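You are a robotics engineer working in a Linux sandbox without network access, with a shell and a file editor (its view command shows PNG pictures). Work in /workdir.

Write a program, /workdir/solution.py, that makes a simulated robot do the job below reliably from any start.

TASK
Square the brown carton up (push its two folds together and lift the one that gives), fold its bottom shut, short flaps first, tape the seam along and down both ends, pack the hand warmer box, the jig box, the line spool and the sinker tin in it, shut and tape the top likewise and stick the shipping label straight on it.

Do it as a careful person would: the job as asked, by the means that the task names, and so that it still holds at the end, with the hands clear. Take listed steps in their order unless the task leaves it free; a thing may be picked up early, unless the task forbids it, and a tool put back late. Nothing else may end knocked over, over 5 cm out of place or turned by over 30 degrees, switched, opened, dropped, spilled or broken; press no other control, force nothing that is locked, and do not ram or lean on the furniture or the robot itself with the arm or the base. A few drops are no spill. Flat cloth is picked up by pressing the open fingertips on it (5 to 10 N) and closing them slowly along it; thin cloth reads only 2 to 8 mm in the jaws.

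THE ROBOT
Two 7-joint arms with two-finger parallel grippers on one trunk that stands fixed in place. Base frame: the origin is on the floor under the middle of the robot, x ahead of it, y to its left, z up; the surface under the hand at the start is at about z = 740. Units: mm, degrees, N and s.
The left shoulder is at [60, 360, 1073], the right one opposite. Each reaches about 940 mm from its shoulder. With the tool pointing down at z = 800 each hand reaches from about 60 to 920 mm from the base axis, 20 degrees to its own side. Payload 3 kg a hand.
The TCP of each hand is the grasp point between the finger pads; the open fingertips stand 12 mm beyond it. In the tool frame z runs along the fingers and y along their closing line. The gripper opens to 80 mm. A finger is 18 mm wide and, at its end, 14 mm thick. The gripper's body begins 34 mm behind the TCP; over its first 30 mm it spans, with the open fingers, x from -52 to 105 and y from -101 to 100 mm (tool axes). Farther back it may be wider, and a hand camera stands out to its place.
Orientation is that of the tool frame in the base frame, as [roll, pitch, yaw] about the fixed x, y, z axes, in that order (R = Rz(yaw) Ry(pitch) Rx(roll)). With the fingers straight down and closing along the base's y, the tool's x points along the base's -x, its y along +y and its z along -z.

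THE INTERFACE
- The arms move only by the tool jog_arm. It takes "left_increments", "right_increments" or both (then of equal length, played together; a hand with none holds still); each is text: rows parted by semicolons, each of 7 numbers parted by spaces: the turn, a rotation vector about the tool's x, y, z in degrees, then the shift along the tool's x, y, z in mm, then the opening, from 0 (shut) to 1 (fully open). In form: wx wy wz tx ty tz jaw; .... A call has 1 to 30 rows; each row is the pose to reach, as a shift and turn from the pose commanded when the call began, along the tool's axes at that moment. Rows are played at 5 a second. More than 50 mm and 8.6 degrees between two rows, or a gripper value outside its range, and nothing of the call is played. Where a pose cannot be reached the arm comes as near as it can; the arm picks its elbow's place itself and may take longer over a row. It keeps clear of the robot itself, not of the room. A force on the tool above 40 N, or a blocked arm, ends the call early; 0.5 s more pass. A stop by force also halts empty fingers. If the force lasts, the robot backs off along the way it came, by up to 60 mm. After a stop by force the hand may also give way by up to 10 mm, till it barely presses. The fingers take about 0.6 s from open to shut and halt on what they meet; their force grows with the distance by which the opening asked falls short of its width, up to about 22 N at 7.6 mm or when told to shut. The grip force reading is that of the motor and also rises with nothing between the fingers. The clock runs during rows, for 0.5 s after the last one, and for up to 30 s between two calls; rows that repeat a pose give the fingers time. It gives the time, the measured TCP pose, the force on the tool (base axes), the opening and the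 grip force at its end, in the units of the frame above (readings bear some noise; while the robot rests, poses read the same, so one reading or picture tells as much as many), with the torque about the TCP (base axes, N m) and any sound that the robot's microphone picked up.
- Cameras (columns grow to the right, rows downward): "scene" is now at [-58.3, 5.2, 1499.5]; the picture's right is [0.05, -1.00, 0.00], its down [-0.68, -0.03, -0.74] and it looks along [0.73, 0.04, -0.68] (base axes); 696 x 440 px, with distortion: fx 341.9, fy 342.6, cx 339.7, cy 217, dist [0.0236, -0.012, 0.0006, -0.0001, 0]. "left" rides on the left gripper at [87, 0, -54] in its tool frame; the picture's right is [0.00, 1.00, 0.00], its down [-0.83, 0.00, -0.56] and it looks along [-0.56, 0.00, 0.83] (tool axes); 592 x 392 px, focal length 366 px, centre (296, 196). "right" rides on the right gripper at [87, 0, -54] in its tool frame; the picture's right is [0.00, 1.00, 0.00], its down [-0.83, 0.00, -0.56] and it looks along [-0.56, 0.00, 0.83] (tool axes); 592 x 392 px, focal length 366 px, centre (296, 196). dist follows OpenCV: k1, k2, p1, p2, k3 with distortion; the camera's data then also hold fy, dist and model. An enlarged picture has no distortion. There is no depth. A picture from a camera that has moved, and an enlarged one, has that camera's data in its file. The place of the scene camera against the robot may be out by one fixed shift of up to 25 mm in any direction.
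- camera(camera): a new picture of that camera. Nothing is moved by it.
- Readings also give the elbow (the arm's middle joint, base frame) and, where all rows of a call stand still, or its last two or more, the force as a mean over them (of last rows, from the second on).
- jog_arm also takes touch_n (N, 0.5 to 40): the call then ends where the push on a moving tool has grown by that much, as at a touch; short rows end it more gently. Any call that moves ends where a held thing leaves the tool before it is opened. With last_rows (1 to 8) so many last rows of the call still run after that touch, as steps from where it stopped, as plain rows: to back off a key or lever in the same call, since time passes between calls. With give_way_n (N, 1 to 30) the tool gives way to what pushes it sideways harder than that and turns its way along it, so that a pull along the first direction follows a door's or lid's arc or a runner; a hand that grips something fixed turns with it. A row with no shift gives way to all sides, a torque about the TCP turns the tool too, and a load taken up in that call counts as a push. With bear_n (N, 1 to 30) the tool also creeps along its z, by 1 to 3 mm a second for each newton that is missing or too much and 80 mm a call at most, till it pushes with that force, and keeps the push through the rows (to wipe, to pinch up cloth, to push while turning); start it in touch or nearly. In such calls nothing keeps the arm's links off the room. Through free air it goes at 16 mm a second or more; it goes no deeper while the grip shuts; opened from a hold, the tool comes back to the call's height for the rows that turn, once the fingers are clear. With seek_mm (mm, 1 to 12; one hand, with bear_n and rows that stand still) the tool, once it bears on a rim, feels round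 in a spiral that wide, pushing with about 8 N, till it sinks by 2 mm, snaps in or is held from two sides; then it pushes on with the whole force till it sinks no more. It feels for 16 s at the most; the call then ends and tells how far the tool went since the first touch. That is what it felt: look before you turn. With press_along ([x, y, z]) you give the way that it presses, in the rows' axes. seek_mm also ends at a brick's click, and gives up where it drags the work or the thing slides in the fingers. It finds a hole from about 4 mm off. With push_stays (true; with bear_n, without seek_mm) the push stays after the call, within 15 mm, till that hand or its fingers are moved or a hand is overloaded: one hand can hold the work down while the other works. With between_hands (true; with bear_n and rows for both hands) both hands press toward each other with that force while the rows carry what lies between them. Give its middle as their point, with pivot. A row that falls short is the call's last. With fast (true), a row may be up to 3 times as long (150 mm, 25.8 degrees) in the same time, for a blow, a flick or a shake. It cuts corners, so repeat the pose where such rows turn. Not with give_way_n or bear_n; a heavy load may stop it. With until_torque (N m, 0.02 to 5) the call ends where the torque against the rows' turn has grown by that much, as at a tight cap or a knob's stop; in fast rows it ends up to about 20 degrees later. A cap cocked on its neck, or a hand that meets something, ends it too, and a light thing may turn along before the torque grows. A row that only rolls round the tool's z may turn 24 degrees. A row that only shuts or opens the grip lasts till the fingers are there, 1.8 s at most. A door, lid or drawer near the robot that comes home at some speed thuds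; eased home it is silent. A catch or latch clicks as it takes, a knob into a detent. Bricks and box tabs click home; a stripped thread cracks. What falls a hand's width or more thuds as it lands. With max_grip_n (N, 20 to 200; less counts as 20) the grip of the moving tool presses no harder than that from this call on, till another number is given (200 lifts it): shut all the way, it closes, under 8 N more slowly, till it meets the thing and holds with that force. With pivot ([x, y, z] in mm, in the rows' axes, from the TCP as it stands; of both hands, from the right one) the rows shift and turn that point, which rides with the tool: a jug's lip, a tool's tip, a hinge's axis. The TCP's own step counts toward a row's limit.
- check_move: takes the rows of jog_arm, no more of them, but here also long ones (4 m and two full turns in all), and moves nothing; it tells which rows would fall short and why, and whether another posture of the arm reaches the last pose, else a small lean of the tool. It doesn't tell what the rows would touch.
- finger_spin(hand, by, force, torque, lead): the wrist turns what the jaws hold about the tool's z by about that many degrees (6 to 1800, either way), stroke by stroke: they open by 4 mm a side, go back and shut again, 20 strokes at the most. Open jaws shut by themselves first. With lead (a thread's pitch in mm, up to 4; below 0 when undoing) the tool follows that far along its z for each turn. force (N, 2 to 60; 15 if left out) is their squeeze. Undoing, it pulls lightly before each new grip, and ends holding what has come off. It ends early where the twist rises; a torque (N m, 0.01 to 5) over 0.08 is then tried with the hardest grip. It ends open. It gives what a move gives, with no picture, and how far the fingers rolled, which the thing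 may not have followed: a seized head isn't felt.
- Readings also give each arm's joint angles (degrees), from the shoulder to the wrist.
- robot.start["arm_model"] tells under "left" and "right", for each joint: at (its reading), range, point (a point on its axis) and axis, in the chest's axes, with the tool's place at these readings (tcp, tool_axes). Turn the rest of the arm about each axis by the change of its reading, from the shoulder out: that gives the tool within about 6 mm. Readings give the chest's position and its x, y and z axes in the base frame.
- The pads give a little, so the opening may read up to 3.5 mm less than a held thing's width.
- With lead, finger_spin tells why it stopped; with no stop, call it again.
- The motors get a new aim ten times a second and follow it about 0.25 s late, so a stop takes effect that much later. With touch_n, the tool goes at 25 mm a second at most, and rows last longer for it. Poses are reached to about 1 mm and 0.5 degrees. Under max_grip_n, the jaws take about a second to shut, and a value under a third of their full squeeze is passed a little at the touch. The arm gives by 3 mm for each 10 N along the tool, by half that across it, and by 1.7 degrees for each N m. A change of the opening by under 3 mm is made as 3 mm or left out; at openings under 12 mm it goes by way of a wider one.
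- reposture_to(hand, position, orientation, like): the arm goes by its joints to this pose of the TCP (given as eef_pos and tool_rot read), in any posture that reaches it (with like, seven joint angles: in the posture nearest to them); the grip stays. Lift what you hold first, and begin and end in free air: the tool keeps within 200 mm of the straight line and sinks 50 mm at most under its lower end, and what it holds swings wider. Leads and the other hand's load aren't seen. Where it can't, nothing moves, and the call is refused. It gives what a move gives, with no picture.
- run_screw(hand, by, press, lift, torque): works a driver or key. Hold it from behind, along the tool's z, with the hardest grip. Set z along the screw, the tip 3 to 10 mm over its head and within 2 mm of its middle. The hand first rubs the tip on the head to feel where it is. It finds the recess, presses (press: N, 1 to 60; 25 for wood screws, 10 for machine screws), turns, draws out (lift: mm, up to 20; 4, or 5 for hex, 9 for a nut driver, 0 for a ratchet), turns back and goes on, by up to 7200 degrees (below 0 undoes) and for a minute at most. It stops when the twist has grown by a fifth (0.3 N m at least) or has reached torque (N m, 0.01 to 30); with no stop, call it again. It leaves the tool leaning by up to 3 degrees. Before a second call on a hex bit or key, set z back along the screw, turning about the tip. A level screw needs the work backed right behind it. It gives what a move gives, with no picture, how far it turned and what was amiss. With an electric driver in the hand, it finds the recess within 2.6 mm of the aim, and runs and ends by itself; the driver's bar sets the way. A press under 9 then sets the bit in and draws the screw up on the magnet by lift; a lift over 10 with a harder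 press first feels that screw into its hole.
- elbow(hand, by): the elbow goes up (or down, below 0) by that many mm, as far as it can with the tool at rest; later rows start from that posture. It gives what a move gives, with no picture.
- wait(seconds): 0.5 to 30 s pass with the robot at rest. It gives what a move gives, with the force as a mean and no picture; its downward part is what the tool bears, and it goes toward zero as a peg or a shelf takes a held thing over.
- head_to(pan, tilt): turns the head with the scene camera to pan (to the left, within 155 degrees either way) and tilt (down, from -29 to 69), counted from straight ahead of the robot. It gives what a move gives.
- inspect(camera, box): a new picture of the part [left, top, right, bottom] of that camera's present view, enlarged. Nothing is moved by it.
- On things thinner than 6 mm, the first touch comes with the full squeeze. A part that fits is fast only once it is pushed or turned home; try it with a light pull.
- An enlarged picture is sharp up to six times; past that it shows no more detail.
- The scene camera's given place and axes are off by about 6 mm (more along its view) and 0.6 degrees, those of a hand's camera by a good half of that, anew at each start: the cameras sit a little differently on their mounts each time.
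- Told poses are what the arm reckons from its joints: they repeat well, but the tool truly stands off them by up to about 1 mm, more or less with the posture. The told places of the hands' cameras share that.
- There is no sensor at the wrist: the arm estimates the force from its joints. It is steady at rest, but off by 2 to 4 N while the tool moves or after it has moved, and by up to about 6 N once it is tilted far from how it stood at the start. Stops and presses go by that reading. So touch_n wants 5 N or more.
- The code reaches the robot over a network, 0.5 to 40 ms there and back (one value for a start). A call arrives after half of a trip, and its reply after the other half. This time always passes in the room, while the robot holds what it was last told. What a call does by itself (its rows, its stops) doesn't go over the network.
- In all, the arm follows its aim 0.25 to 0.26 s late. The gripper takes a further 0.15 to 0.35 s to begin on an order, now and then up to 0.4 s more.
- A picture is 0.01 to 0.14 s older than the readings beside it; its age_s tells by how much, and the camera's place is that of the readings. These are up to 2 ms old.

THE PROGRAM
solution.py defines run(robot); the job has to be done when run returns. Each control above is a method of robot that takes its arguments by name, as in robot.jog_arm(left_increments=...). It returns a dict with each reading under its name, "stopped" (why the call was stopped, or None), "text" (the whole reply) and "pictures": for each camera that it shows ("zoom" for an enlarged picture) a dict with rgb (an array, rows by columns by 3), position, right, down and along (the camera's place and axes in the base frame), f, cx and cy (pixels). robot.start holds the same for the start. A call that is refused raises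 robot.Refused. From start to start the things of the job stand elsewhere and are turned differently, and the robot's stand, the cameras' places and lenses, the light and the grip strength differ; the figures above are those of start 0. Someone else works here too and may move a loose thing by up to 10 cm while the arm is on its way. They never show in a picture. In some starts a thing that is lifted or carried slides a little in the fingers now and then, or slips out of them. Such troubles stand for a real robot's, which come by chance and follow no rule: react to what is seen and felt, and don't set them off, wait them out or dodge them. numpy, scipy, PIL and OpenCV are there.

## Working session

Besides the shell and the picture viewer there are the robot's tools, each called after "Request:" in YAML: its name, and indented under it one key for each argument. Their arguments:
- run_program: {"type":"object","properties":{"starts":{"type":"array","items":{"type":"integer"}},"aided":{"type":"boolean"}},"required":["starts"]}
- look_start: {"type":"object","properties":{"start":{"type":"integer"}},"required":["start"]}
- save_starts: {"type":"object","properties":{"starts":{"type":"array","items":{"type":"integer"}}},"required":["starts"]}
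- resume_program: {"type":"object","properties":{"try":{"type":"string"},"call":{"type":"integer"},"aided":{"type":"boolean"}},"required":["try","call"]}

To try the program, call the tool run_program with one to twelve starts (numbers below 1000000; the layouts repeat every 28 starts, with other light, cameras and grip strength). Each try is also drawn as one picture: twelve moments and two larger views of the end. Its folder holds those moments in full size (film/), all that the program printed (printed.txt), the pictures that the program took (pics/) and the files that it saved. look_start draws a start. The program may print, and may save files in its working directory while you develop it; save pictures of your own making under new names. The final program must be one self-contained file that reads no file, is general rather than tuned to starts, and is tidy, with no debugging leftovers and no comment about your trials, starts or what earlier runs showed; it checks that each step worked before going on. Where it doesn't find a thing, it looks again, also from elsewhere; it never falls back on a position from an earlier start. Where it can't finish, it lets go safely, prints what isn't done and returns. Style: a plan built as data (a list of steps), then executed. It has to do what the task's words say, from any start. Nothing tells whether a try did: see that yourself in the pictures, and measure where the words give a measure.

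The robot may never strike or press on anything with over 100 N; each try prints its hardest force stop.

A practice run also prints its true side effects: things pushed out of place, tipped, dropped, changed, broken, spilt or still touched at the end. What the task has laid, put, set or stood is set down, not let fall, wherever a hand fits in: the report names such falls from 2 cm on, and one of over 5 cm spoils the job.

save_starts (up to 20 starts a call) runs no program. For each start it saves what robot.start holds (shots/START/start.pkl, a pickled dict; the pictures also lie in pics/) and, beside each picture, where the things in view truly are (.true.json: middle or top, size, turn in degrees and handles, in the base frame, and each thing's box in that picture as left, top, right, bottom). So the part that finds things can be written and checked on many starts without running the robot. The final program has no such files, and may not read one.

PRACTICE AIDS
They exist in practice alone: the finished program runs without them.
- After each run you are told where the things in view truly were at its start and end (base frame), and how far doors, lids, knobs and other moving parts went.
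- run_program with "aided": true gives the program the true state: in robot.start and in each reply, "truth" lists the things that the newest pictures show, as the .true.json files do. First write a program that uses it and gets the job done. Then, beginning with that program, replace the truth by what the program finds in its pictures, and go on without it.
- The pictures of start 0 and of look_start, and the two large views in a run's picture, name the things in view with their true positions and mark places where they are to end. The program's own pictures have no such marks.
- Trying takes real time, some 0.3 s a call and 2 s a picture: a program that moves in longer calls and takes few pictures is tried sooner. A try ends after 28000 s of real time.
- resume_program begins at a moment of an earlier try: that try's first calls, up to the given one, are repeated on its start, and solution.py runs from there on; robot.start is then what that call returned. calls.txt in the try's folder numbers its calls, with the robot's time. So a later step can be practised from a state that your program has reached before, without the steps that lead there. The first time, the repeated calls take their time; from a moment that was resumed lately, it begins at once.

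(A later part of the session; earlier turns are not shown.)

Request:
run_program:
  starts: [130,131,132,133,134,135,136,137,138,139,140,141]

```text
start 130: the program ran to its end; ended at 1061 s after 624 calls; force stops 0; side effects: hand warmer box was let fall 2 cm into its place; jig box was let fall 3 cm into its place; sinker tin was let fall 2 cm into its place; picture: runs/107_start130/film.png
truly, at the start (base frame, mm): brown carton middle [577.0, -214.0, 742.0], turned -88.0 degrees; hand warmer box middle [748.0, 114.0, 757.0], turned -139.0 degrees; brown carton inside top [532.0, -216.0, 818.0], turned -88.0 degrees; jig box middle [548.0, 1.0, 753.0], turned -70.0 degrees; line spool middle [508.0, 196.0, 752.0], turned -27.0 degrees; sinker tin middle [584.0, 105.0, 754.0], turned -165.0 degrees; shipping label middle [770.0, -32.0, 815.0], turned -81.0 degrees; brown carton back wall middle [582.0, -364.0, 751.0], turned to 178.0 degrees (shut 90.0, open 0.0); brown carton back bottom flap middle [494.0, -367.0, 751.0], turned to 0.0 degrees (shut 90.0, open 0.0); brown carton back top flap middle [671.0, -361.0, 751.0], turned to 0.0 degrees (shut 90.0, open 0.0); blue tape gun middle [661.0, -571.0, 769.0], turned 15.0 degrees; brown carton left wall middle [576.0, -189.0, 748.0], turned to 2.0 degrees (shut 90.0, open 0.0); brown carton front bottom flap middle [488.0, -218.0, 742.0], turned to 0.0 degrees (shut 90.0, open 0.0); brown carton front top flap middle [666.0, -211.0, 742.0], turned to 0.0 degrees (shut 90.0, open 0.0); brown carton left bottom flap middle [491.0, -192.0, 748.0], turned to 0.0 degrees (shut 90.0, open 0.0); brown carton left top flap middle [661.0, -186.0, 748.0], turned to 0.0 degrees (shut 90.0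, open 0.0)
truly, at the end (base frame, mm): brown carton middle [585.0, 105.0, 792.0], turned -61.0 degrees; shipping label middle [544.0, 83.0, 845.0], turned -151.0 degrees; brown carton left top flap middle [488.0, 123.0, 839.0], turned to 89.9 degrees (shut 90.0, open 0.0)
truly, parts that move: brown carton back wall turns from 90 (shut) to 0 (open) degrees: 178 at the start, 45 to 178 on the way, 90.6 at the end; brown carton back bottom flap turns from 90 (shut) to 0 (open) degrees: 0 at the start, -2.9 to 90.3 on the way, 90 at the end; brown carton back top flap turns from 90 (shut) to 0 (open) degrees: 0 at the start, -88.1 to 90.3 on the way, 90 at the end; brown carton left wall turns from 90 (shut) to 0 (open) degrees: 2 at the start, 2 to 135.1 on the way, 89.4 at the end; brown carton front bottom flap turns from 90 (shut) to 0 (open) degrees: 0 at the start, 0 to 90.3 on the way, 90 at the end; brown carton front top flap turns from 90 (shut) to 0 (open) degrees: 0 at the start, -86.3 to 90.3 on the way, 90.2 at the end; brown carton left bottom flap turns from 90 (shut) to 0 (open) degrees: 0 at the start, 0 to 145.8 on the way, 89.7 at the end; brown carton left top flap turns from 90 (shut) to 0 (open) degrees: 0 at the start, -80.8 to 138.7 on the way, 89.9 at the end
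The carton is packed, taped and labelled.

start 131: the program ran to its end; ended at 1055 s after 601 calls; force stops 0; side effects: hand warmer box was let fall 2 cm into its place; sinker tin was let fall 2 cm into its place; picture: runs/107_start131/film.png
truly, at the start (base frame, mm): brown carton middle [650.0, -125.0, 742.0], turned -90.0 degrees; hand warmer box middle [650.0, 74.0, 757.0], turned -63.0 degrees; brown carton inside top [605.0, -125.0, 818.0], turned -90.0 degrees; jig box middle [537.0, 93.0, 753.0], turned 72.0 degrees; line spool middle [499.0, 245.0, 752.0], turned -159.0 degrees; sinker tin middle [600.0, 209.0, 754.0], turned -42.0 degrees; shipping label middle [798.0, 132.0, 815.0], turned -121.0 degrees; brown carton back bottom flap middle [561.0, -275.0, 751.0], turned to 0.0 degrees (shut 90.0, open 0.0); brown carton back wall middle [650.0, -275.0, 751.0], turned to 178.0 degrees (shut 90.0, open 0.0); brown carton right bottom flap middle [565.0, -300.0, 744.0], turned to -0.0 degrees (shut 90.0, open 0.0); brown carton back top flap middle [739.0, -275.0, 751.0], turned to 0.0 degrees (shut 90.0, open 0.0); brown carton front bottom flap middle [561.0, -125.0, 742.0], turned to 0.0 degrees (shut 90.0, open 0.0); brown carton left bottom flap middle [565.0, -100.0, 748.0], turned to 0.0 degrees (shut 90.0, open 0.0); brown carton left wall middle [650.0, -100.0, 748.0], turned to 2.0 degrees (shut 90.0, open 0.0); brown carton front top flap middle [739.0, -125.0, 742.0], turned to 0.0 degrees (shut 90.0, open 0.0); brown carton left top flap middle [735.0, -100.0, 748.0], turned to 0.0 degrees (shut 90.0, open 0.0)
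truly, at the end (base frame, mm): brown carton middle [661.0, -19.0, 792.0], turned -64.0 degrees; shipping label middle [620.0, -35.0, 845.0], turned -154.0 degrees
truly, parts that move: brown carton back bottom flap turns from 90 (shut) to 0 (open) degrees: 0 at the start, -2.8 to 90.3 on the way, 90 at the end; brown carton back wall turns from 90 (shut) to 0 (open) degrees: 178 at the start, 45 to 178 on the way, 90.6 at the end; brown carton right bottom flap turns from 90 (shut) to 0 (open) degrees: -0 at the start, -0 to 143.8 on the way, 89.7 at the end; brown carton back top flap turns from 90 (shut) to 0 (open) degrees: 0 at the start, -87.8 to 90.3 on the way, 90.1 at the end; brown carton front bottom flap turns from 90 (shut) to 0 (open) degrees: 0 at the start, 0 to 90.3 on the way, 90 at the end; brown carton left bottom flap turns from 90 (shut) to 0 (open) degrees: 0 at the start, 0 to 143 on the way, 89.7 at the end; brown carton left wall turns from 90 (shut) to 0 (open) degrees: 2 at the start, 2 to 135.1 on the way, 89.4 at the end; brown carton front top flap turns from 90 (shut) to 0 (open) degrees: 0 at the start, -86.1 to 90.3 on the way, 90.3 at the end
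The carton is packed, taped and labelled.

start 132: the program ran to its end; ended at 1173 s after 673 calls; force stops 0; side effects: hand warmer box was let fall 2 cm into its place; picture: runs/107_start132/film.png
truly, at the start (base frame, mm): hand warmer box middle [644.0, 13.0, 757.0], turned -117.0 degrees; brown carton inside top [555.0, -225.0, 818.0], turned -90.0 degrees; jig box middle [534.0, 169.0, 753.0], turned 1.0 degrees; line spool middle [480.0, -43.0, 752.0], turned 157.0 degrees; sinker tin middle [630.0, 121.0, 754.0], turned 55.0 degrees; shipping label middle [771.0, -64.0, 815.0], turned -64.0 degrees; brown carton back bottom flap middle [511.0, -375.0, 751.0], turned to 0.0 degrees (shut 90.0, open 0.0); brown carton back wall middle [600.0, -375.0, 751.0], turned to 178.0 degrees (shut 90.0, open 0.0); brown carton front bottom flap middle [511.0, -225.0, 742.0], turned to 0.0 degrees (shut 90.0, open 0.0); brown carton left bottom flap middle [515.0, -200.0, 748.0], turned to 0.0 degrees (shut 90.0, open 0.0); brown carton back top flap middle [689.0, -375.0, 751.0], turned to 0.0 degrees (shut 90.0, open 0.0); brown carton left wall middle [600.0, -200.0, 748.0], turned to 2.0 degrees (shut 90.0, open 0.0); label feeder middle [795.0, -53.0, 777.0], turned -64.0 degrees; blue tape gun middle [642.0, -601.0, 769.0], turned -2.0 degrees; brown carton front top flap middle [689.0, -225.0, 742.0], turned to 0.0 degrees (shut 90.0, open 0.0); brown carton left top flap middle [685.0, -200.0, 748.0], turned to 0.0 degrees (shut 90.0, open 0.0)
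truly, at the end (base frame, mm): brown carton middle [598.0, 42.0, 792.0], turned -61.0 degrees; shipping label middle [558.0, 18.0, 845.0], turned -151.0 degrees
truly, parts that move: brown carton back bottom flap turns from 90 (shut) to 0 (open) degrees: 0 at the start, -2.9 to 90.3 on the way, 90 at the end; brown carton back wall turns from 90 (shut) to 0 (open) degrees: 178 at the start, 45 to 178 on the way, 90.8 at the end; brown carton front bottom flap turns from 90 (shut) to 0 (open) degrees: 0 at the start, 0 to 90.3 on the way, 90 at the end; brown carton left bottom flap turns from 90 (shut) to 0 (open) degrees: 0 at the start, 0 to 146.2 on the way, 89.7 at the end; brown carton back top flap turns from 90 (shut) to 0 (open) degrees: 0 at the start, -86.3 to 90.3 on the way, 90 at the end; brown carton left wall turns from 90 (shut) to 0 (open) degrees: 2 at the start, 2 to 135.1 on the way, 89.2 at the end; brown carton front top flap turns from 90 (shut) to 0 (open) degrees: 0 at the start, -86.8 to 90.3 on the way, 90.2 at the end; brown carton left top flap turns from 90 (shut) to 0 (open) degrees: 0 at the start, -80.3 to 138.6 on the way, 89.9 at the end
The carton is packed, taped and labelled.

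start 133: the program ran to its end; ended at 1381 s after 837 calls; force stops 0; side effects: hand warmer box was let fall 2 cm into its place; picture: runs/107_start133/film.png
truly, at the start (base frame, mm): brown carton middle [700.0, -125.0, 742.0], turned -90.0 degrees; hand warmer box middle [655.0, 124.0, 757.0], turned 45.0 degrees; brown carton inside top [655.0, -125.0, 818.0], turned -90.0 degrees; jig box middle [666.0, 28.0, 753.0], turned 3.0 degrees; line spool middle [575.0, 276.0, 752.0], turned 67.0 degrees; sinker tin middle [688.0, 278.0, 754.0], turned -10.0 degrees; shipping label middle [795.0, 92.0, 815.0], turned -100.0 degrees; brown carton back bottom flap middle [611.0, -275.0, 751.0], turned to 0.0 degrees (shut 90.0, open 0.0); brown carton back wall middle [700.0, -275.0, 751.0], turned to 178.0 degrees (shut 90.0, open 0.0); brown carton front bottom flap middle [611.0, -125.0, 742.0], turned to 0.0 degrees (shut 90.0, open 0.0); brown carton left bottom flap middle [615.0, -100.0, 748.0], turned to 0.0 degrees (shut 90.0, open 0.0); brown carton left wall middle [700.0, -100.0, 748.0], turned to 2.0 degrees (shut 90.0, open 0.0); brown carton back top flap middle [789.0, -275.0, 751.0], turned to 0.0 degrees (shut 90.0, open 0.0); blue tape gun middle [728.0, -493.0, 769.0], turned 20.0 degrees; brown carton front top flap middle [789.0, -125.0, 742.0], turned to 0.0 degrees (shut 90.0, open 0.0); brown carton left top flap middle [785.0, -100.0, 748.0], turned to 0.0 degrees (shut 90.0, open 0.0)
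truly, at the end (base frame, mm): brown carton middle [694.0, -23.0, 792.0], turned -60.0 degrees; shipping label middle [654.0, -46.0, 845.0], turned -150.0 degrees
truly, parts that move: brown carton back bottom flap turns from 90 (shut) to 0 (open) degrees: 0 at the start, -2.9 to 90.3 on the way, 90 at the end; brown carton back wall turns from 90 (shut) to 0 (open) degrees: 178 at the start, 45 to 178 on the way, 90.3 at the end; brown carton front bottom flap turns from 90 (shut) to 0 (open) degrees: 0 at the start, 0 to 90.3 on the way, 90 at the end; brown carton left bottom flap turns from 90 (shut) to 0 (open) degrees: 0 at the start, 0 to 142.9 on the way, 89.7 at the end; brown carton left wall turns from 90 (shut) to 0 (open) degrees: 2 at the start, 2 to 135.1 on the way, 89.7 at the end; brown carton back top flap turns from 90 (shut) to 0 (open) degrees: 0 at the start, -86.4 to 90.3 on the way, 90 at the end; brown carton front top flap turns from 90 (shut) to 0 (open) degrees: 0 at the start, -86.2 to 90.3 on the way, 90.2 at the end; brown carton left top flap turns from 90 (shut) to 0 (open) degrees: 0 at the start, -80.2 to 138.6 on the way, 89.9 at the end
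tape the top: stopped (right hand): the held thing left the tool; the commanded pose is now the measured one
tape the top: stopped (right hand): the held thing left the tool; the commanded pose is now the measured one
tape the top: stopped (right hand): the held thing left the tool; the commanded pose is now the measured one
put the tape gun back: stopped in row 4 (right hand): the held thing left the tool; the commanded pose is now the measured one
The carton is packed, taped and labelled.

start 134: the program ran to its end; ended at 1156 s after 677 calls; force stops 0; side effects: hand warmer box was let fall 2 cm into its place; line spool was let fall 2 cm into its place; picture: runs/107_start134/film.png
truly, at the start (base frame, mm): brown carton middle [700.0, -225.0, 742.0], turned -90.0 degrees; hand warmer box middle [690.0, 24.0, 757.0], turned -68.0 degrees; brown carton inside top [655.0, -225.0, 818.0], turned -90.0 degrees; jig box middle [582.0, 2.0, 753.0], turned -64.0 degrees; line spool middle [627.0, 182.0, 752.0], turned 156.0 degrees; sinker tin middle [737.0, 165.0, 754.0], turned -68.0 degrees; shipping label middle [856.0, -11.0, 815.0], turned -75.0 degrees; brown carton back bottom flap middle [611.0, -375.0, 751.0], turned to 0.0 degrees (shut 90.0, open 0.0); brown carton left bottom flap middle [615.0, -200.0, 748.0], turned to 0.0 degrees (shut 90.0, open 0.0); brown carton front bottom flap middle [611.0, -225.0, 742.0], turned to 0.0 degrees (shut 90.0, open 0.0); brown carton back wall middle [700.0, -375.0, 751.0], turned to 178.0 degrees (shut 90.0, open 0.0); brown carton right bottom flap middle [615.0, -400.0, 744.0], turned to -0.0 degrees (shut 90.0, open 0.0); brown carton left wall middle [700.0, -200.0, 748.0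], turned to 2.0 degrees (shut 90.0, open 0.0); brown carton left top flap middle [785.0, -200.0, 748.0], turned to 0.0 degrees (shut 90.0, open 0.0); brown carton back top flap middle [789.0, -375.0, 751.0], turned to 0.0 degrees (shut 90.0, open 0.0); brown carton front top flap middle [789.0, -225.0, 742.0], turned to 0.0 degrees (shut 90.0, open 0.0)
truly, at the end (base frame, mm): brown carton middle [745.0, -201.0, 792.0], turned -71.0 degrees; shipping label middle [701.0, -215.0, 845.0], turned -161.0 degrees
truly, parts that move: brown carton back bottom flap turns from 90 (shut) to 0 (open) degrees: 0 at the start, -2.9 to 90.3 on the way, 90 at the end; brown carton left bottom flap turns from 90 (shut) to 0 (open) degrees: 0 at the start, 0 to 140.2 on the way, 89.7 at the end; brown carton front bottom flap turns from 90 (shut) to 0 (open) degrees: 0 at the start, 0 to 90.3 on the way, 90 at the end; brown carton back wall turns from 90 (shut) to 0 (open) degrees: 178 at the start, 45 to 178 on the way, 90.6 at the end; brown carton right bottom flap turns from 90 (shut) to 0 (open) degrees: -0 at the start, -0 to 143.1 on the way, 89.7 at the end; brown carton left wall turns from 90 (shut) to 0 (open) degrees: 2 at the start, 2 to 135.1 on the way, 89.4 at the end; brown carton left top flap turns from 90 (shut) to 0 (open) degrees: 0 at the start, -80.6 to 138.7 on the way, 89.9 at the end; brown carton back top flap turns from 90 (shut) to 0 (open) degrees: 0 at the start, -87.3 to 90.3 on the way, 90 at the end
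The carton is packed, taped and labelled.

start 135: the program ran to its end; ended at 1174 s after 717 calls; force stops 0; side effects: hand warmer box was let fall 2 cm into its place; jig box was let fall 2 cm into its place; sinker tin was let fall 3 cm into its place; picture: runs/107_start135/film.png
truly, at the start (base frame, mm): brown carton middle [650.0, -225.0, 742.0], turned -90.0 degrees; hand warmer box middle [616.0, -62.0, 757.0], turned -77.0 degrees; brown carton inside top [605.0, -225.0, 818.0], turned -90.0 degrees; jig box middle [682.0, 49.0, 753.0], turned -4.0 degrees; line spool middle [528.0, -35.0, 752.0], turned 67.0 degrees; sinker tin middle [561.0, 111.0, 754.0], turned 53.0 degrees; shipping label middle [812.0, -35.0, 815.0], turned -96.0 degrees; brown carton back bottom flap middle [561.0, -375.0, 751.0], turned to 0.0 degrees (shut 90.0, open 0.0); brown carton back wall middle [650.0, -375.0, 751.0], turned to 178.0 degrees (shut 90.0, open 0.0); brown carton front bottom flap middle [561.0, -225.0, 742.0], turned to 0.0 degrees (shut 90.0, open 0.0); brown carton left bottom flap middle [565.0, -200.0, 748.0], turned to 0.0 degrees (shut 90.0, open 0.0); brown carton left wall middle [650.0, -200.0, 748.0], turned to 2.0 degrees (shut 90.0, open 0.0); brown carton back top flap middle [739.0, -375.0, 751.0], turned to 0.0 degrees (shut 90.0, open 0.0); brown carton front top flap middle [739.0, -225.0, 742.0], turned to 0.0 degrees (shut 90.0, open 0.0); brown carton left top flap middle [735.0, -200.0, 748.0], turned to 0.0 degrees (shut 90.0, open 0.0); blue tape gun middle [683.0, -571.0, 769.0], turned 23.0 degrees
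truly, at the end (base frame, mm): brown carton middle [700.0, -196.0, 792.0], turned -91.0 degrees; shipping label middle [653.0, -195.0, 845.0], turned 179.0 degrees; brown carton right top flap middle [622.0, -260.0, 839.0], turned to 89.9 degrees (shut 90.0, open 0.0)
truly, parts that move: brown carton back bottom flap turns from 90 (shut) to 0 (open) degrees: 0 at the start, -2.9 to 90.3 on the way, 90 at the end; brown carton back wall turns from 90 (shut) to 0 (open) degrees: 178 at the start, 45 to 178 on the way, 90.6 at the end; brown carton front bottom flap turns from 90 (shut) to 0 (open) degrees: 0 at the start, 0 to 90.3 on the way, 90 at the end; brown carton left bottom flap turns from 90 (shut) to 0 (open) degrees: 0 at the start, 0 to 142.2 on the way, 89.7 at the end; brown carton left wall turns from 90 (shut) to 0 (open) degrees: 2 at the start, 2 to 135.1 on the way, 89.4 at the end; brown carton back top flap turns from 90 (shut) to 0 (open) degrees: 0 at the start, -87.6 to 90.3 on the way, 90 at the end; brown carton front top flap turns from 90 (shut) to 0 (open) degrees: 0 at the start, -84.2 to 90.3 on the way, 90.2 at the end; brown carton left top flap turns from 90 (shut) to 0 (open) degrees: 0 at the start, -79.7 to 138.6 on the way, 89.9 at the end
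pack the hand warmer box: stopped in row 4 (left hand): the held thing left the tool; the commanded pose is now the measured one
The carton is packed, taped and labelled.

start 136: the program ran to its end; ended at 1058 s after 612 calls; force stops 0; side effects: hand warmer box was let fall 2 cm into its place; line spool was let fall 3 cm into its place; sinker tin was let fall 3 cm into its place; picture: runs/107_start136/film.png
truly, at the start (base frame, mm): brown carton middle [700.0, -125.0, 742.0], turned -90.0 degrees; hand warmer box middle [691.0, 70.0, 757.0], turned 82.0 degrees; brown carton inside top [655.0, -125.0, 818.0], turned -90.0 degrees; jig box middle [596.0, 176.0, 753.0], turned 173.0 degrees; line spool middle [637.0, 269.0, 752.0], turned -166.0 degrees; sinker tin middle [747.0, 210.0, 754.0], turned -57.0 degrees; shipping label middle [877.0, 53.0, 815.0], turned -110.0 degrees; brown carton back bottom flap middle [611.0, -275.0, 751.0], turned to 0.0 degrees (shut 90.0, open 0.0); brown carton right bottom flap middle [615.0, -300.0, 744.0], turned to -0.0 degrees (shut 90.0, open 0.0); brown carton back wall middle [700.0, -275.0, 751.0], turned to 178.0 degrees (shut 90.0, open 0.0); brown carton front bottom flap middle [611.0, -125.0, 742.0], turned to 0.0 degrees (shut 90.0, open 0.0); brown carton left bottom flap middle [615.0, -100.0, 748.0], turned to 0.0 degrees (shut 90.0, open 0.0); brown carton left wall middle [700.0, -100.0, 748.0], turned to 2.0 degrees (shut 90.0, open 0.0); brown carton back top flap middle [789.0, -275.0, 751.0], turned to 0.0 degrees (shut 90.0, open 0.0); brown carton front top flap middle [789.0, -125.0, 742.0], turned to 0.0 degrees (shut 90.0, open 0.0); brown carton left top flap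 middle [785.0, -100.0, 748.0], turned to 0.0 degrees (shut 90.0, open 0.0)
truly, at the end (base frame, mm): brown carton middle [703.0, -16.0, 792.0], turned -61.0 degrees; shipping label middle [666.0, -38.0, 845.0], turned -151.0 degrees
truly, parts that move: brown carton back bottom flap turns from 90 (shut) to 0 (open) degrees: 0 at the start, -2.9 to 90.3 on the way, 90 at the end; brown carton right bottom flap turns from 90 (shut) to 0 (open) degrees: -0 at the start, -0 to 141.5 on the way, 89.7 at the end; brown carton back wall turns from 90 (shut) to 0 (open) degrees: 178 at the start, 45 to 178 on the way, 90.7 at the end; brown carton front bottom flap turns from 90 (shut) to 0 (open) degrees: 0 at the start, 0 to 90.3 on the way, 90 at the end; brown carton left bottom flap turns from 90 (shut) to 0 (open) degrees: 0 at the start, 0 to 144.8 on the way, 89.7 at the end; brown carton left wall turns from 90 (shut) to 0 (open) degrees: 2 at the start, 2 to 135.1 on the way, 89.3 at the end; brown carton back top flap turns from 90 (shut) to 0 (open) degrees: 0 at the start, -87.6 to 90.3 on the way, 90 at the end; brown carton front top flap turns from 90 (shut) to 0 (open) degrees: 0 at the start, -85.6 to 90.3 on the way, 90.3 at the end
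The carton is packed, taped and labelled.

start 137: the program ran to its end; ended at 1220 s after 736 calls; force stops 0; side effects: jig box was let fall 2 cm into its place; line spool was let fall 3 cm into its place; sinker tin was let fall 3 cm into its place; picture: runs/107_start137/film.png
truly, at the start (base frame, mm): brown carton middle [650.0, -225.0, 742.0], turned -90.0 degrees; hand warmer box middle [687.0, 31.0, 757.0], turned -14.0 degrees; brown carton inside top [605.0, -225.0, 818.0], turned -90.0 degrees; jig box middle [529.0, -49.0, 753.0], turned 86.0 degrees; line spool middle [629.0, 149.0, 752.0], turned 80.0 degrees; sinker tin middle [641.0, -85.0, 754.0], turned -7.0 degrees; shipping label middle [818.0, -4.0, 815.0], turned -81.0 degrees; brown carton back bottom flap middle [561.0, -375.0, 751.0], turned to 0.0 degrees (shut 90.0, open 0.0); brown carton back wall middle [650.0, -375.0, 751.0], turned to 178.0 degrees (shut 90.0, open 0.0); brown carton front bottom flap middle [561.0, -225.0, 742.0], turned to 0.0 degrees (shut 90.0, open 0.0); brown carton left bottom flap middle [565.0, -200.0, 748.0], turned to 0.0 degrees (shut 90.0, open 0.0); brown carton left wall middle [650.0, -200.0, 748.0], turned to 2.0 degrees (shut 90.0, open 0.0); brown carton back top flap middle [739.0, -375.0, 751.0], turned to 0.0 degrees (shut 90.0, open 0.0); brown carton front top flap middle [739.0, -225.0, 742.0], turned to 0.0 degrees (shut 90.0, open 0.0); brown carton left top flap middle [735.0, -200.0, 748.0], turned to 0.0 degrees (shut 90.0, open 0.0); blue tape gun middle [664.0, -625.0, 769.0], turned 4.0 degrees
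truly, at the end (base frame, mm): shipping label middle [620.0, -191.0, 845.0], turned -170.0 degrees; brown carton right top flap middle [603.0, -262.0, 839.0], turned to 89.9 degrees (shut 90.0, open 0.0); brown carton back top flap middle [554.0, -206.0, 843.0], turned to 90.0 degrees (shut 90.0, open 0.0)
truly, parts that move: brown carton back bottom flap turns from 90 (shut) to 0 (open) degrees: 0 at the start, -2.9 to 90.3 on the way, 90 at the end; brown carton back wall turns from 90 (shut) to 0 (open) degrees: 178 at the start, 45 to 178 on the way, 90.3 at the end; brown carton front bottom flap turns from 90 (shut) to 0 (open) degrees: 0 at the start, 0 to 90.3 on the way, 90 at the end; brown carton left bottom flap turns from 90 (shut) to 0 (open) degrees: 0 at the start, 0 to 143.3 on the way, 89.7 at the end; brown carton left wall turns from 90 (shut) to 0 (open) degrees: 2 at the start, 2 to 135.1 on the way, 89.7 at the end; brown carton back top flap turns from 90 (shut) to 0 (open) degrees: 0 at the start, -87.2 to 90.3 on the way, 90 at the end; brown carton front top flap turns from 90 (shut) to 0 (open) degrees: 0 at the start, -85.9 to 90.3 on the way, 90.2 at the end; brown carton left top flap turns from 90 (shut) to 0 (open) degrees: 0 at the start, -80.9 to 138.6 on the way, 89.9 at the end
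square the carton up: stopped in row 4 (left hand): the held thing left the tool; the commanded pose is now the measured one
tape the top: stopped in row 5 (right hand): the held thing left the tool; the commanded pose is now the measured one
The carton is packed, taped and labelled.

start 138: the program ran to its end; ended at 1201 s after 715 calls; force stops 0; side effects: hand warmer box was let fall 2 cm into its place; sinker tin was let fall 3 cm into its place; picture: runs/107_start138/film.png
truly, at the start (base frame, mm): brown carton middle [650.0, -225.0, 742.0], turned -90.0 degrees; hand warmer box middle [541.0, 37.0, 757.0], turned 82.0 degrees; brown carton inside top [605.0, -225.0, 818.0], turned -90.0 degrees; jig box middle [514.0, -87.0, 753.0], turned -20.0 degrees; line spool middle [627.0, 211.0, 752.0], turned 9.0 degrees; sinker tin middle [638.0, -79.0, 754.0], turned 121.0 degrees; shipping label middle [748.0, 86.0, 815.0], turned -55.0 degrees; brown carton back bottom flap middle [561.0, -375.0, 751.0], turned to 0.0 degrees (shut 90.0, open 0.0); brown carton front bottom flap middle [561.0, -225.0, 742.0], turned to 0.0 degrees (shut 90.0, open 0.0); brown carton left bottom flap middle [565.0, -200.0, 748.0], turned to 0.0 degrees (shut 90.0, open 0.0); brown carton back wall middle [650.0, -375.0, 751.0], turned to 178.0 degrees (shut 90.0, open 0.0); brown carton left wall middle [650.0, -200.0, 748.0], turned to 2.0 degrees (shut 90.0, open 0.0); brown carton back top flap middle [739.0, -375.0, 751.0], turned to 0.0 degrees (shut 90.0, open 0.0); brown carton front top flap middle [739.0, -225.0, 742.0], turned to 0.0 degrees (shut 90.0, open 0.0); brown carton left top flap middle [735.0, -200.0, 748.0], turned to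 0.0 degrees (shut 90.0, open 0.0); label feeder middle [770.0, 100.0, 777.0], turned -55.0 degrees
truly, at the end (base frame, mm): brown carton middle [723.0, -126.0, 792.0], turned -60.0 degrees; shipping label middle [683.0, -147.0, 845.0], turned -151.0 degrees
truly, parts that move: brown carton back bottom flap turns from 90 (shut) to 0 (open) degrees: 0 at the start, -2.9 to 90.3 on the way, 90 at the end; brown carton front bottom flap turns from 90 (shut) to 0 (open) degrees: 0 at the start, 0 to 90.3 on the way, 90 at the end; brown carton left bottom flap turns from 90 (shut) to 0 (open) degrees: 0 at the start, 0 to 144 on the way, 89.7 at the end; brown carton back wall turns from 90 (shut) to 0 (open) degrees: 178 at the start, 45 to 178 on the way, 90.4 at the end; brown carton left wall turns from 90 (shut) to 0 (open) degrees: 2 at the start, 2 to 135.1 on the way, 89.6 at the end; brown carton back top flap turns from 90 (shut) to 0 (open) degrees: 0 at the start, -87.8 to 90.3 on the way, 90 at the end; brown carton front top flap turns from 90 (shut) to 0 (open) degrees: 0 at the start, -86.9 to 90.3 on the way, 90.3 at the end; brown carton left top flap turns from 90 (shut) to 0 (open) degrees: 0 at the start, -80.8 to 138.6 on the way, 89.9 at the end
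pack the jig box: stopped in row 4 (left hand): the held thing left the tool; the commanded pose is now the measured one
tape the top: stopped in row 4 (right hand): the held thing left the tool; the commanded pose is now the measured one
The carton is packed, taped and labelled.

start 139: the program ran to its end; ended at 1022 s after 599 calls; force stops 0; side effects: line spool was let fall 3 cm into its place; sinker tin was let fall 3 cm into its place; picture: runs/107_start139/film.png
truly, at the start (base frame, mm): brown carton middle [650.0, -125.0, 742.0], turned -90.0 degrees; hand warmer box middle [675.0, 42.0, 757.0], turned 176.0 degrees; brown carton inside top [605.0, -125.0, 818.0], turned -90.0 degrees; jig box middle [544.0, 34.0, 753.0], turned 88.0 degrees; line spool middle [620.0, 134.0, 752.0], turned -84.0 degrees; sinker tin middle [605.0, 306.0, 754.0], turned 86.0 degrees; shipping label middle [801.0, 129.0, 815.0], turned -105.0 degrees; brown carton back bottom flap middle [561.0, -275.0, 751.0], turned to 0.0 degrees (shut 90.0, open 0.0); brown carton back wall middle [650.0, -275.0, 751.0], turned to 178.0 degrees (shut 90.0, open 0.0); brown carton front bottom flap middle [561.0, -125.0, 742.0], turned to 0.0 degrees (shut 90.0, open 0.0); brown carton left bottom flap middle [565.0, -100.0, 748.0], turned to 0.0 degrees (shut 90.0, open 0.0); brown carton left wall middle [650.0, -100.0, 748.0], turned to 2.0 degrees (shut 90.0, open 0.0); brown carton back top flap middle [739.0, -275.0, 751.0], turned to 0.0 degrees (shut 90.0, open 0.0); brown carton front top flap middle [739.0, -125.0, 742.0], turned to 0.0 degrees (shut 90.0, open 0.0); brown carton left top flap middle [735.0, -100.0, 748.0], turned to 0.0 degrees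 (shut 90.0, open 0.0); blue tape gun middle [758.0, -483.0, 769.0], turned 9.0 degrees
truly, at the end (base frame, mm): brown carton middle [664.0, -20.0, 792.0], turned -62.0 degrees; shipping label middle [623.0, -40.0, 845.0], turned -153.0 degrees
truly, parts that move: brown carton back bottom flap turns from 90 (shut) to 0 (open) degrees: 0 at the start, -2.9 to 90.3 on the way, 90 at the end; brown carton back wall turns from 90 (shut) to 0 (open) degrees: 178 at the start, 45 to 178 on the way, 90.4 at the end; brown carton front bottom flap turns from 90 (shut) to 0 (open) degrees: 0 at the start, 0 to 90.3 on the way, 90 at the end; brown carton left bottom flap turns from 90 (shut) to 0 (open) degrees: 0 at the start, 0 to 141.2 on the way, 89.7 at the end; brown carton left wall turns from 90 (shut) to 0 (open) degrees: 2 at the start, 2 to 135.1 on the way, 89.6 at the end; brown carton back top flap turns from 90 (shut) to 0 (open) degrees: 0 at the start, -87.9 to 90.3 on the way, 90.1 at the end; brown carton front top flap turns from 90 (shut) to 0 (open) degrees: 0 at the start, -84.5 to 90.3 on the way, 90.3 at the end; brown carton left top flap turns from 90 (shut) to 0 (open) degrees: 0 at the start, -80.9 to 138.6 on the way, 90 at the end
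The carton is packed, taped and labelled.

start 140: the program ran to its end; ended at 1123 s after 645 calls; force stops 0; side effects: hand warmer box was let fall 2 cm into its place; jig box was let fall 2 cm into its place; picture: runs/107_start140/film.png
truly, at the start (base frame, mm): brown carton middle [750.0, -175.0, 742.0], turned -90.0 degrees; hand warmer box middle [611.0, 194.0, 757.0], turned 17.0 degrees; brown carton inside top [705.0, -175.0, 818.0], turned -90.0 degrees; jig box middle [848.0, 223.0, 753.0], turned -110.0 degrees; line spool middle [742.0, 150.0, 752.0], turned -27.0 degrees; sinker tin middle [672.0, -3.0, 754.0], turned -27.0 degrees; shipping label middle [858.0, 48.0, 815.0], turned -84.0 degrees; brown carton back bottom flap middle [661.0, -325.0, 751.0], turned to 0.0 degrees (shut 90.0, open 0.0); brown carton right bottom flap middle [665.0, -350.0, 744.0], turned to -0.0 degrees (shut 90.0, open 0.0); brown carton front bottom flap middle [661.0, -175.0, 742.0], turned to 0.0 degrees (shut 90.0, open 0.0); brown carton left bottom flap middle [665.0, -150.0, 748.0], turned to 0.0 degrees (shut 90.0, open 0.0); brown carton back wall middle [750.0, -325.0, 751.0], turned to 178.0 degrees (shut 90.0, open 0.0); brown carton left wall middle [750.0, -150.0, 748.0], turned to 2.0 degrees (shut 90.0, open 0.0); brown carton back top flap middle [839.0, -325.0, 751.0], turned to 0.0 degrees (shut 90.0, open 0.0); label feeder middle [884.0, 51.0, 777.0], turned -84.0 degrees; brown carton front top flap middle [839.0, -175.0, 742.0], turned to 0.0 degrees (shut 90.0, open 0.0)
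truly, at the end (base frame, mm): brown carton middle [791.0, -122.0, 792.0], turned -81.0 degrees; shipping label middle [743.0, -130.0, 845.0], turned -170.0 degrees
truly, parts that move: brown carton back bottom flap turns from 90 (shut) to 0 (open) degrees: 0 at the start, -3 to 90.3 on the way, 90 at the end; brown carton right bottom flap turns from 90 (shut) to 0 (open) degrees: -0 at the start, -0 to 142 on the way, 89.7 at the end; brown carton front bottom flap turns from 90 (shut) to 0 (open) degrees: 0 at the start, 0 to 90.3 on the way, 90 at the end; brown carton left bottom flap turns from 90 (shut) to 0 (open) degrees: 0 at the start, 0 to 141.6 on the way, 89.7 at the end; brown carton back wall turns from 90 (shut) to 0 (open) degrees: 178 at the start, 45 to 178 on the way, 90.7 at the end; brown carton left wall turns from 90 (shut) to 0 (open) degrees: 2 at the start, 2 to 135.1 on the way, 89.3 at the end; brown carton back top flap turns from 90 (shut) to 0 (open) degrees: 0 at the start, -86.7 to 90.3 on the way, 90 at the end; brown carton front top flap turns from 90 (shut) to 0 (open) degrees: 0 at the start, -83.8 to 90.3 on the way, 90.2 at the end
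The carton is packed, taped and labelled.

start 141: the program ran to its end; ended at 2116 s after 1667 calls; force stops 0; side effects: hand warmer box was let fall 2 cm into its place; line spool was let fall 3 cm into its place; sinker tin was let fall 3 cm into its place; picture: runs/107_start141/film.png
truly, at the start (base frame, mm): brown carton middle [720.0, -202.0, 742.0], turned -100.0 degrees; hand warmer box middle [801.0, 170.0, 757.0], turned 7.0 degrees; brown carton inside top [677.0, -194.0, 818.0], turned -100.0 degrees; jig box middle [557.0, -24.0, 753.0], turned -173.0 degrees; line spool middle [656.0, 239.0, 752.0], turned -60.0 degrees; sinker tin middle [668.0, 32.0, 754.0], turned 74.0 degrees; shipping label middle [840.0, -2.0, 815.0], turned -76.0 degrees; brown carton back bottom flap middle [606.0, -334.0, 751.0], turned to 0.0 degrees (shut 90.0, open 0.0); brown carton right bottom flap middle [606.0, -359.0, 744.0], turned to -0.0 degrees (shut 90.0, open 0.0); brown carton back wall middle [694.0, -350.0, 751.0], turned to 178.0 degrees (shut 90.0, open 0.0); brown carton front bottom flap middle [633.0, -187.0, 742.0], turned to 0.0 degrees (shut 90.0, open 0.0); brown carton left bottom flap middle [641.0, -163.0, 748.0], turned to 0.0 degrees (shut 90.0, open 0.0); brown carton back top flap middle [781.0, -366.0, 751.0], turned to 0.0 degrees (shut 90.0, open 0.0); brown carton left wall middle [725.0, -178.0, 748.0], turned to 2.0 degrees (shut 90.0, open 0.0); label feeder middle [865.0, 4.0, 777.0], turned -76.0 degrees; blue tape gun middle [746.0, -576.0, 769.0], turned 4.0 degrees
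truly, at the end (base frame, mm): brown carton middle [697.0, -190.0, 792.0], turned -81.0 degrees; shipping label middle [607.0, -189.0, 845.0], turned 130.0 degrees; brown carton right top flap middle [631.0, -266.0, 839.0], turned to 90.0 degrees (shut 90.0, open 0.0)
truly, parts that move: brown carton back bottom flap turns from 90 (shut) to 0 (open) degrees: 0 at the start, -3 to 90.3 on the way, 90 at the end; brown carton right bottom flap turns from 90 (shut) to 0 (open) degrees: -0 at the start, -0 to 143.8 on the way, 89.7 at the end; brown carton back wall turns from 90 (shut) to 0 (open) degrees: 178 at the start, 45 to 178 on the way, 90.9 at the end; brown carton front bottom flap turns from 90 (shut) to 0 (open) degrees: 0 at the start, 0 to 90.3 on the way, 90 at the end; brown carton left bottom flap turns from 90 (shut) to 0 (open) degrees: 0 at the start, 0 to 144 on the way, 89.7 at the end; brown carton back top flap turns from 90 (shut) to 0 (open) degrees: 0 at the start, -86.5 to 90.3 on the way, 90.1 at the end; brown carton left wall turns from 90 (shut) to 0 (open) degrees: 2 at the start, 2 to 135.1 on the way, 89.1 at the end; brown carton front top flap turns from 90 (shut) to 0 (open) degrees: 0 at the start, -86.1 to 90.3 on the way, 90.3 at the end
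stick the label on: the label isn't in the fingers
stick the label on: the shipping label is nowhere to be seen
stick the label on: the shipping label is nowhere to be seen
stick the label on: the shipping label is nowhere to be seen
stick the label on: the shipping label is nowhere to be seen
stick the label on: the shipping label is nowhere to be seen
stick the label on: the shipping label is nowhere to be seen
stick the label on: the shipping label is nowhere to be seen
Not done: stick the label on; put the tape gun back
```

View /workdir/runs/107_start141/film.png

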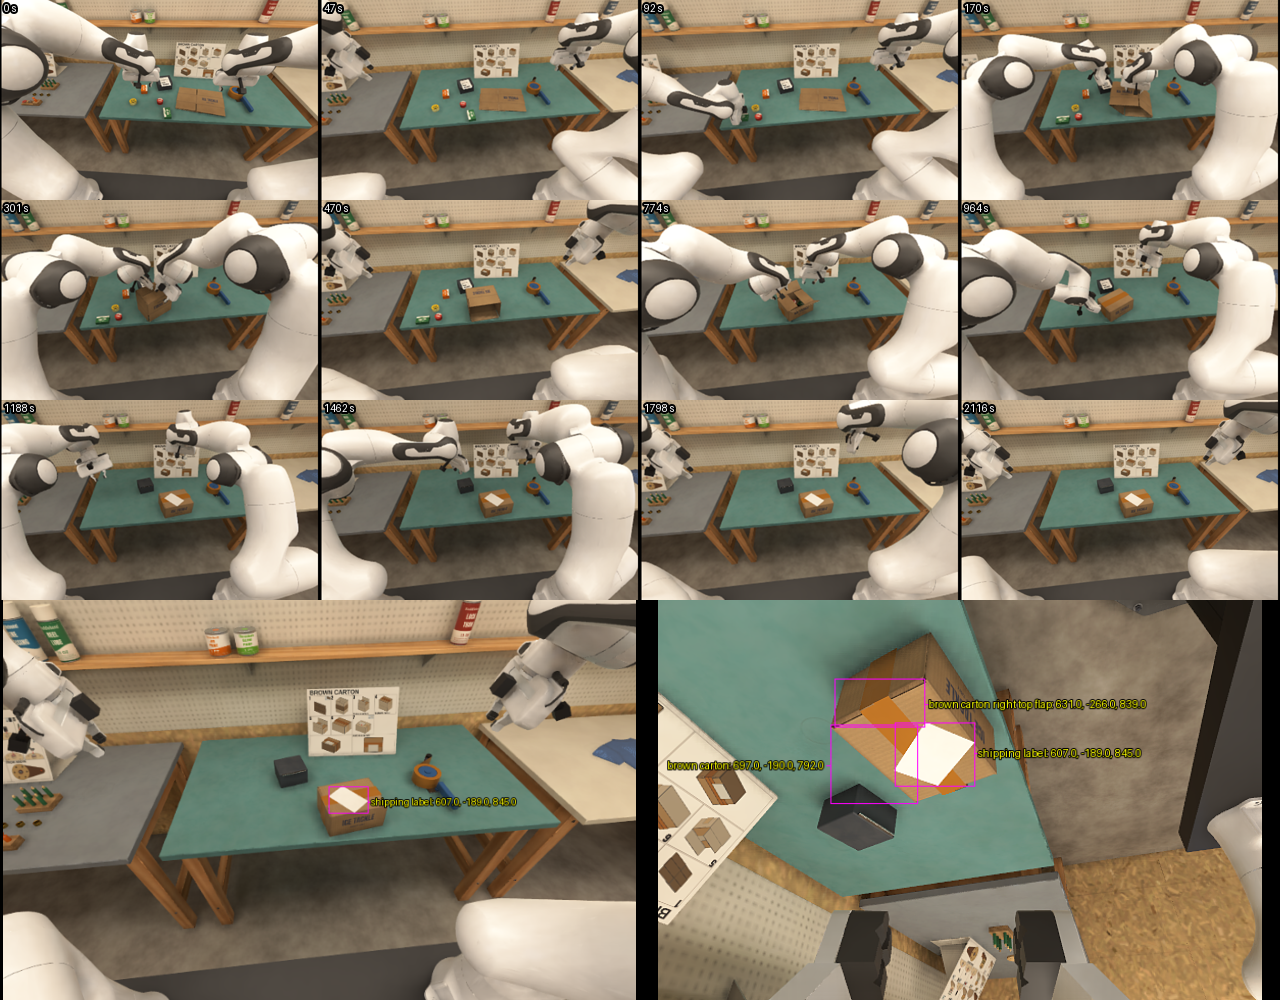

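```bash
cd /workdir; ls runs/107_start141 runs/107_start141/film; ls runs/107_start141/pics | grep png | wc -l; grep -n -i "label" src/*.py | head -100; cat dev/pc.py
```

```text
runs/107_start141:
calls.txt
film
film.png
pics
printed.txt
solution.py

runs/107_start141/film:
00_0s.png
01_47s.png
02_92s.png
03_170s.png
04_301s.png
05_470s.png
06_774s.png
07_964s.png
08_1188s.png
09_1462s.png
10_1798s.png
11_2116s.png
613
src/a_core.py:1:"""Square up, tape, pack, shut and label a carton with a two-armed robot.
src/b_things.py:8:LABEL_HEIGHT, LABEL_LENGTH, LABEL_WIDTH = TABLE + 75.0, 114.0, 76.0
src/b_things.py:9:LABEL_FREE, LABEL_OFFSET = 98.0, 30.0
src/b_things.py:71:def label_boxes(label):
src/b_things.py:72:    return [standing_box(label.p, label.yaw, LABEL_LENGTH, LABEL_WIDTH, 76)]
src/b_things.py:488:def label_pose(tip, ahead, tilt, side, jaw):
src/b_things.py:489:    """The hand with one finger over and one under the label's end; side tells where its camera is."""
src/b_things.py:494:def peel_script(label, hand, side):
src/b_things.py:495:    """Pinches the end of the label that stands out of the feeder and peels it off upward."""
src/b_things.py:496:    near = label_pose(label.at(15 - LABEL_LENGTH / 2, 0, 4), label.along, 44, side, 0.52)
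src/b_things.py:501:            {hand: [shut.moved(label.along * 10 + Z * 60)], "step": 5},
src/b_things.py:502:            {hand: [shut.moved(label.along * -20 + Z * 200)], "step": 10}]
src/b_things.py:505:def held_label(along, aside, turn, droop=0.0):
src/b_things.py:506:    """The label's middle and axes in the hand's frame; its z goes toward the free end."""
src/b_things.py:508:    return Pose(vec(aside, 0, 12) + R[:, 2] * (LABEL_FREE - LABEL_LENGTH / 2 + along), R)
src/b_things.py:511:def label_laid(carton, side, hold, slope):
src/b_things.py:512:    """The hand with the label's free end on the carton and the label at a slope."""
src/b_things.py:513:    end = carton.at(-LABEL_LENGTH / 2, LABEL_OFFSET, 53)
src/b_things.py:514:    tip = end + (carton.along * cosd(slope) + Z * sind(slope)) * LABEL_FREE
src/b_things.py:515:    p, R, _ = label_pose(tip, -carton.along, 38, side, 0.0)
src/b_things.py:516:    held = held_label(*hold)
src/b_things.py:517:    return Pose(p + R @ (held_label(0, 0, 0).p - held.R.T @ held.p), R @ held.R.T, 0.0)
src/b_things.py:522:    return top_press(carton, along, LABEL_OFFSET, R, jaw, up)
src/b_things.py:531:    """Sets the label's free end down, lowers the rest, and holds it there while the fingers let go."""
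src/b_things.py:533:    high, low = (label_laid(carton, side, hold, slope) for slope in (47, 20))
src/b_things.py:536:            {hand: [label_laid(carton, side, hold, slope) for slope in np.linspace(44, 20, 9)]},
src/b_things.py:543:    """The other hand presses the label on, place by place; wiping would drag the carton along."""
src/c_seeing.py:244:GUN, FEEDER, LABEL, LEAFLET = "tape gun", "label feeder", "shipping label", "leaflet"
src/c_seeing.py:250:    LABEL: Kind([block((-LABEL_LENGTH / 2, -LABEL_WIDTH / 2, 0), (LABEL_LENGTH / 2, LABEL_WIDTH / 2, 0))],
src/c_seeing.py:251:                Looks(("white",), ("table", "dark")), LABEL_HEIGHT, range(0, 360, 90)),
src/d_job.py:36:        return {GUN: gun_boxes, FEEDER: feeder_boxes, LABEL: label_boxes}[name](spot)
src/d_job.py:68:        if name == LABEL:
src/d_job.py:81:            if name != LABEL or math.dist(spot.p[:2], self.spots[FEEDER].p[:2]) < 50:
src/d_job.py:124:        if name == LABEL:
src/e_work.py:7:FIXTURES = (FEEDER, LABEL, LEAFLET)
src/e_work.py:37:        self.label_hold, self.label_laid = None, False
src/e_work.py:751:    # ---- the label
src/e_work.py:753:    def label_place(self):
src/e_work.py:754:        """Where the carton is to stand for its label, which hand takes that, and on which side its camera goes."""
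src/e_work.py:757:            peel, lay = peel_script(self.spots[LABEL], *hold), lay_script(spot, *hold) + dab_script(spot, hold[0])
src/e_work.py:764:        reach = {hold: self.margin(peel_script(self.spots[LABEL], *hold)) for hold in itertools.product(HANDS, (1, -1))}
src/e_work.py:771:            raise NoRoom("there is no room to take the label")
src/e_work.py:774:    def see_label(self):
src/e_work.py:775:        """How the label has shifted and turned in the fingers, to the other hand's camera."""
src/e_work.py:776:        holder = self.label_hold[0]
src/e_work.py:778:        sheet = [block((-LABEL_WIDTH / 2, 0, -LABEL_LENGTH / 2), (LABEL_WIDTH / 2, 0, LABEL_LENGTH / 2))]
src/e_work.py:781:            held = held_label(*values)
src/e_work.py:786:        if DEV: print('label',found.values.round(1),round(found.seen,2),round(found.wrong,2),end=' ')
src/e_work.py:789:            raise Trouble("the label isn't in the fingers")
src/e_work.py:793:    def take_label(self):
src/e_work.py:794:        if LABEL in self.held.values():
src/e_work.py:796:        if LABEL not in self.spots:
src/e_work.py:797:            self.find(LABEL)
src/e_work.py:799:            label = self.spots[LABEL]
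src/e_work.py:800:            spot, self.label_hold = self.label_place()
src/e_work.py:801:            hand = self.label_hold[0]
src/e_work.py:806:            views = [self.look_from(hand, label.p, label.yaw, 260)]
src/e_work.py:807:            if not self.locate(LABEL, views):
src/e_work.py:809:                self.find(LABEL)
src/e_work.py:810:            elif math.dist(label.p, self.spots[LABEL].p) < 10:
src/e_work.py:813:            raise Trouble("the way to the label doesn't come clear")
src/e_work.py:814:        self.mover.perform(peel_script(self.spots[LABEL], *self.label_hold))
src/e_work.py:815:        self.forget(LABEL)
src/e_work.py:816:        self.held[hand], self.mover.load[hand] = LABEL, rod((0, 0, 20), (0, 0, 90), 40)
src/e_work.py:818:    def stick_label(self):
src/e_work.py:819:        if not self.label_laid:
src/e_work.py:820:            self.take_label()
src/e_work.py:821:        mover, hand = self.mover, self.label_hold[0]
src/e_work.py:822:        if self.label_laid:
src/e_work.py:826:            self.ready(lambda carton: lay_script(carton, *self.label_hold))
src/e_work.py:827:            script = lay_script(self.carton, *self.label_hold, self.see_label())
src/e_work.py:829:            self.label_laid, self.held[hand], mover.load[hand] = True, None, None
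src/e_work.py:832:        meant = Spot(facing(self.carton, hand).at(0, LABEL_OFFSET), self.carton.yaw)
src/e_work.py:833:        kind = KINDS[LABEL]._replace(looks=Looks(("white",), ("card", "amber", "table")), z=self.carton.p[2] + 53)
src/e_work.py:837:            self.label_laid = not self.locate(LABEL, self.eyes.look(self.spots[FEEDER].p, 130))
src/e_work.py:838:            raise Trouble("the label doesn't lie flat and straight on the carton")
src/e_work.py:915:    ("stick the label on", Job.stick_label),
src/f_run.py:11:    print("The carton is packed, taped and labelled.")
src/z_run.py:7:        if t: s.mover.robot.say('SEEN',name,(spot.p-t['centre']).round(1),round(wrap(spot.yaw-t['yaw']-90*(name in(LABEL,FEEDER)),KINDS[name].turns.stop),1))
src/z_run.py:25:KEEP=('table','spots','carton','form','flaps','expected','heading_for','site','gun_home','reserved','held','grasp','extent','gun_at_home','label_hold','label_laid','packed','tipped')
import sys,glob,re
from PIL import Image,ImageEnhance
# pc.py run:call ... : the picture taken at that logged call (matched by order), centre crop
out=[]
for a in sys.argv[1:]:
    run,call,*z=a.split(':'); d=glob.glob('/workdir/runs/%s*'%run)[0]
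    calls=[int(l.split()[0]) for l in open(d+'/log.txt') if re.match(r'\d+ t\d+ (ins|cam)',l)]
    fs=[f for f in sorted(glob.glob(d+'/pics/*.png'),key=lambda f:int(f.split('/')[-1].split('_')[0]))]
    k=min(range(len(calls)),key=lambda k:abs(calls[k]-int(call)))
    f=fs[k-len(calls)]; print(calls[k],f.split('/')[-1],end='; ')
    i=Image.open(f).convert('RGB'); w,h=i.size; s=int(h*(float(z[0]) if z else .42))
    out.append(ImageEnhance.Brightness(i.crop((w//2-s,h//2-s,w//2+s,h//2+s)).resize((400,400),Image.LANCZOS)).enhance(1.3))
W=Image.new('RGB',(400*min(3,len(out)),400*((len(out)+2)//3)))
for n,i in enumerate(out): W.paste(i,(400*(n%3),400*(n//3)))
W.save('/workdir/pics/m.png')
```

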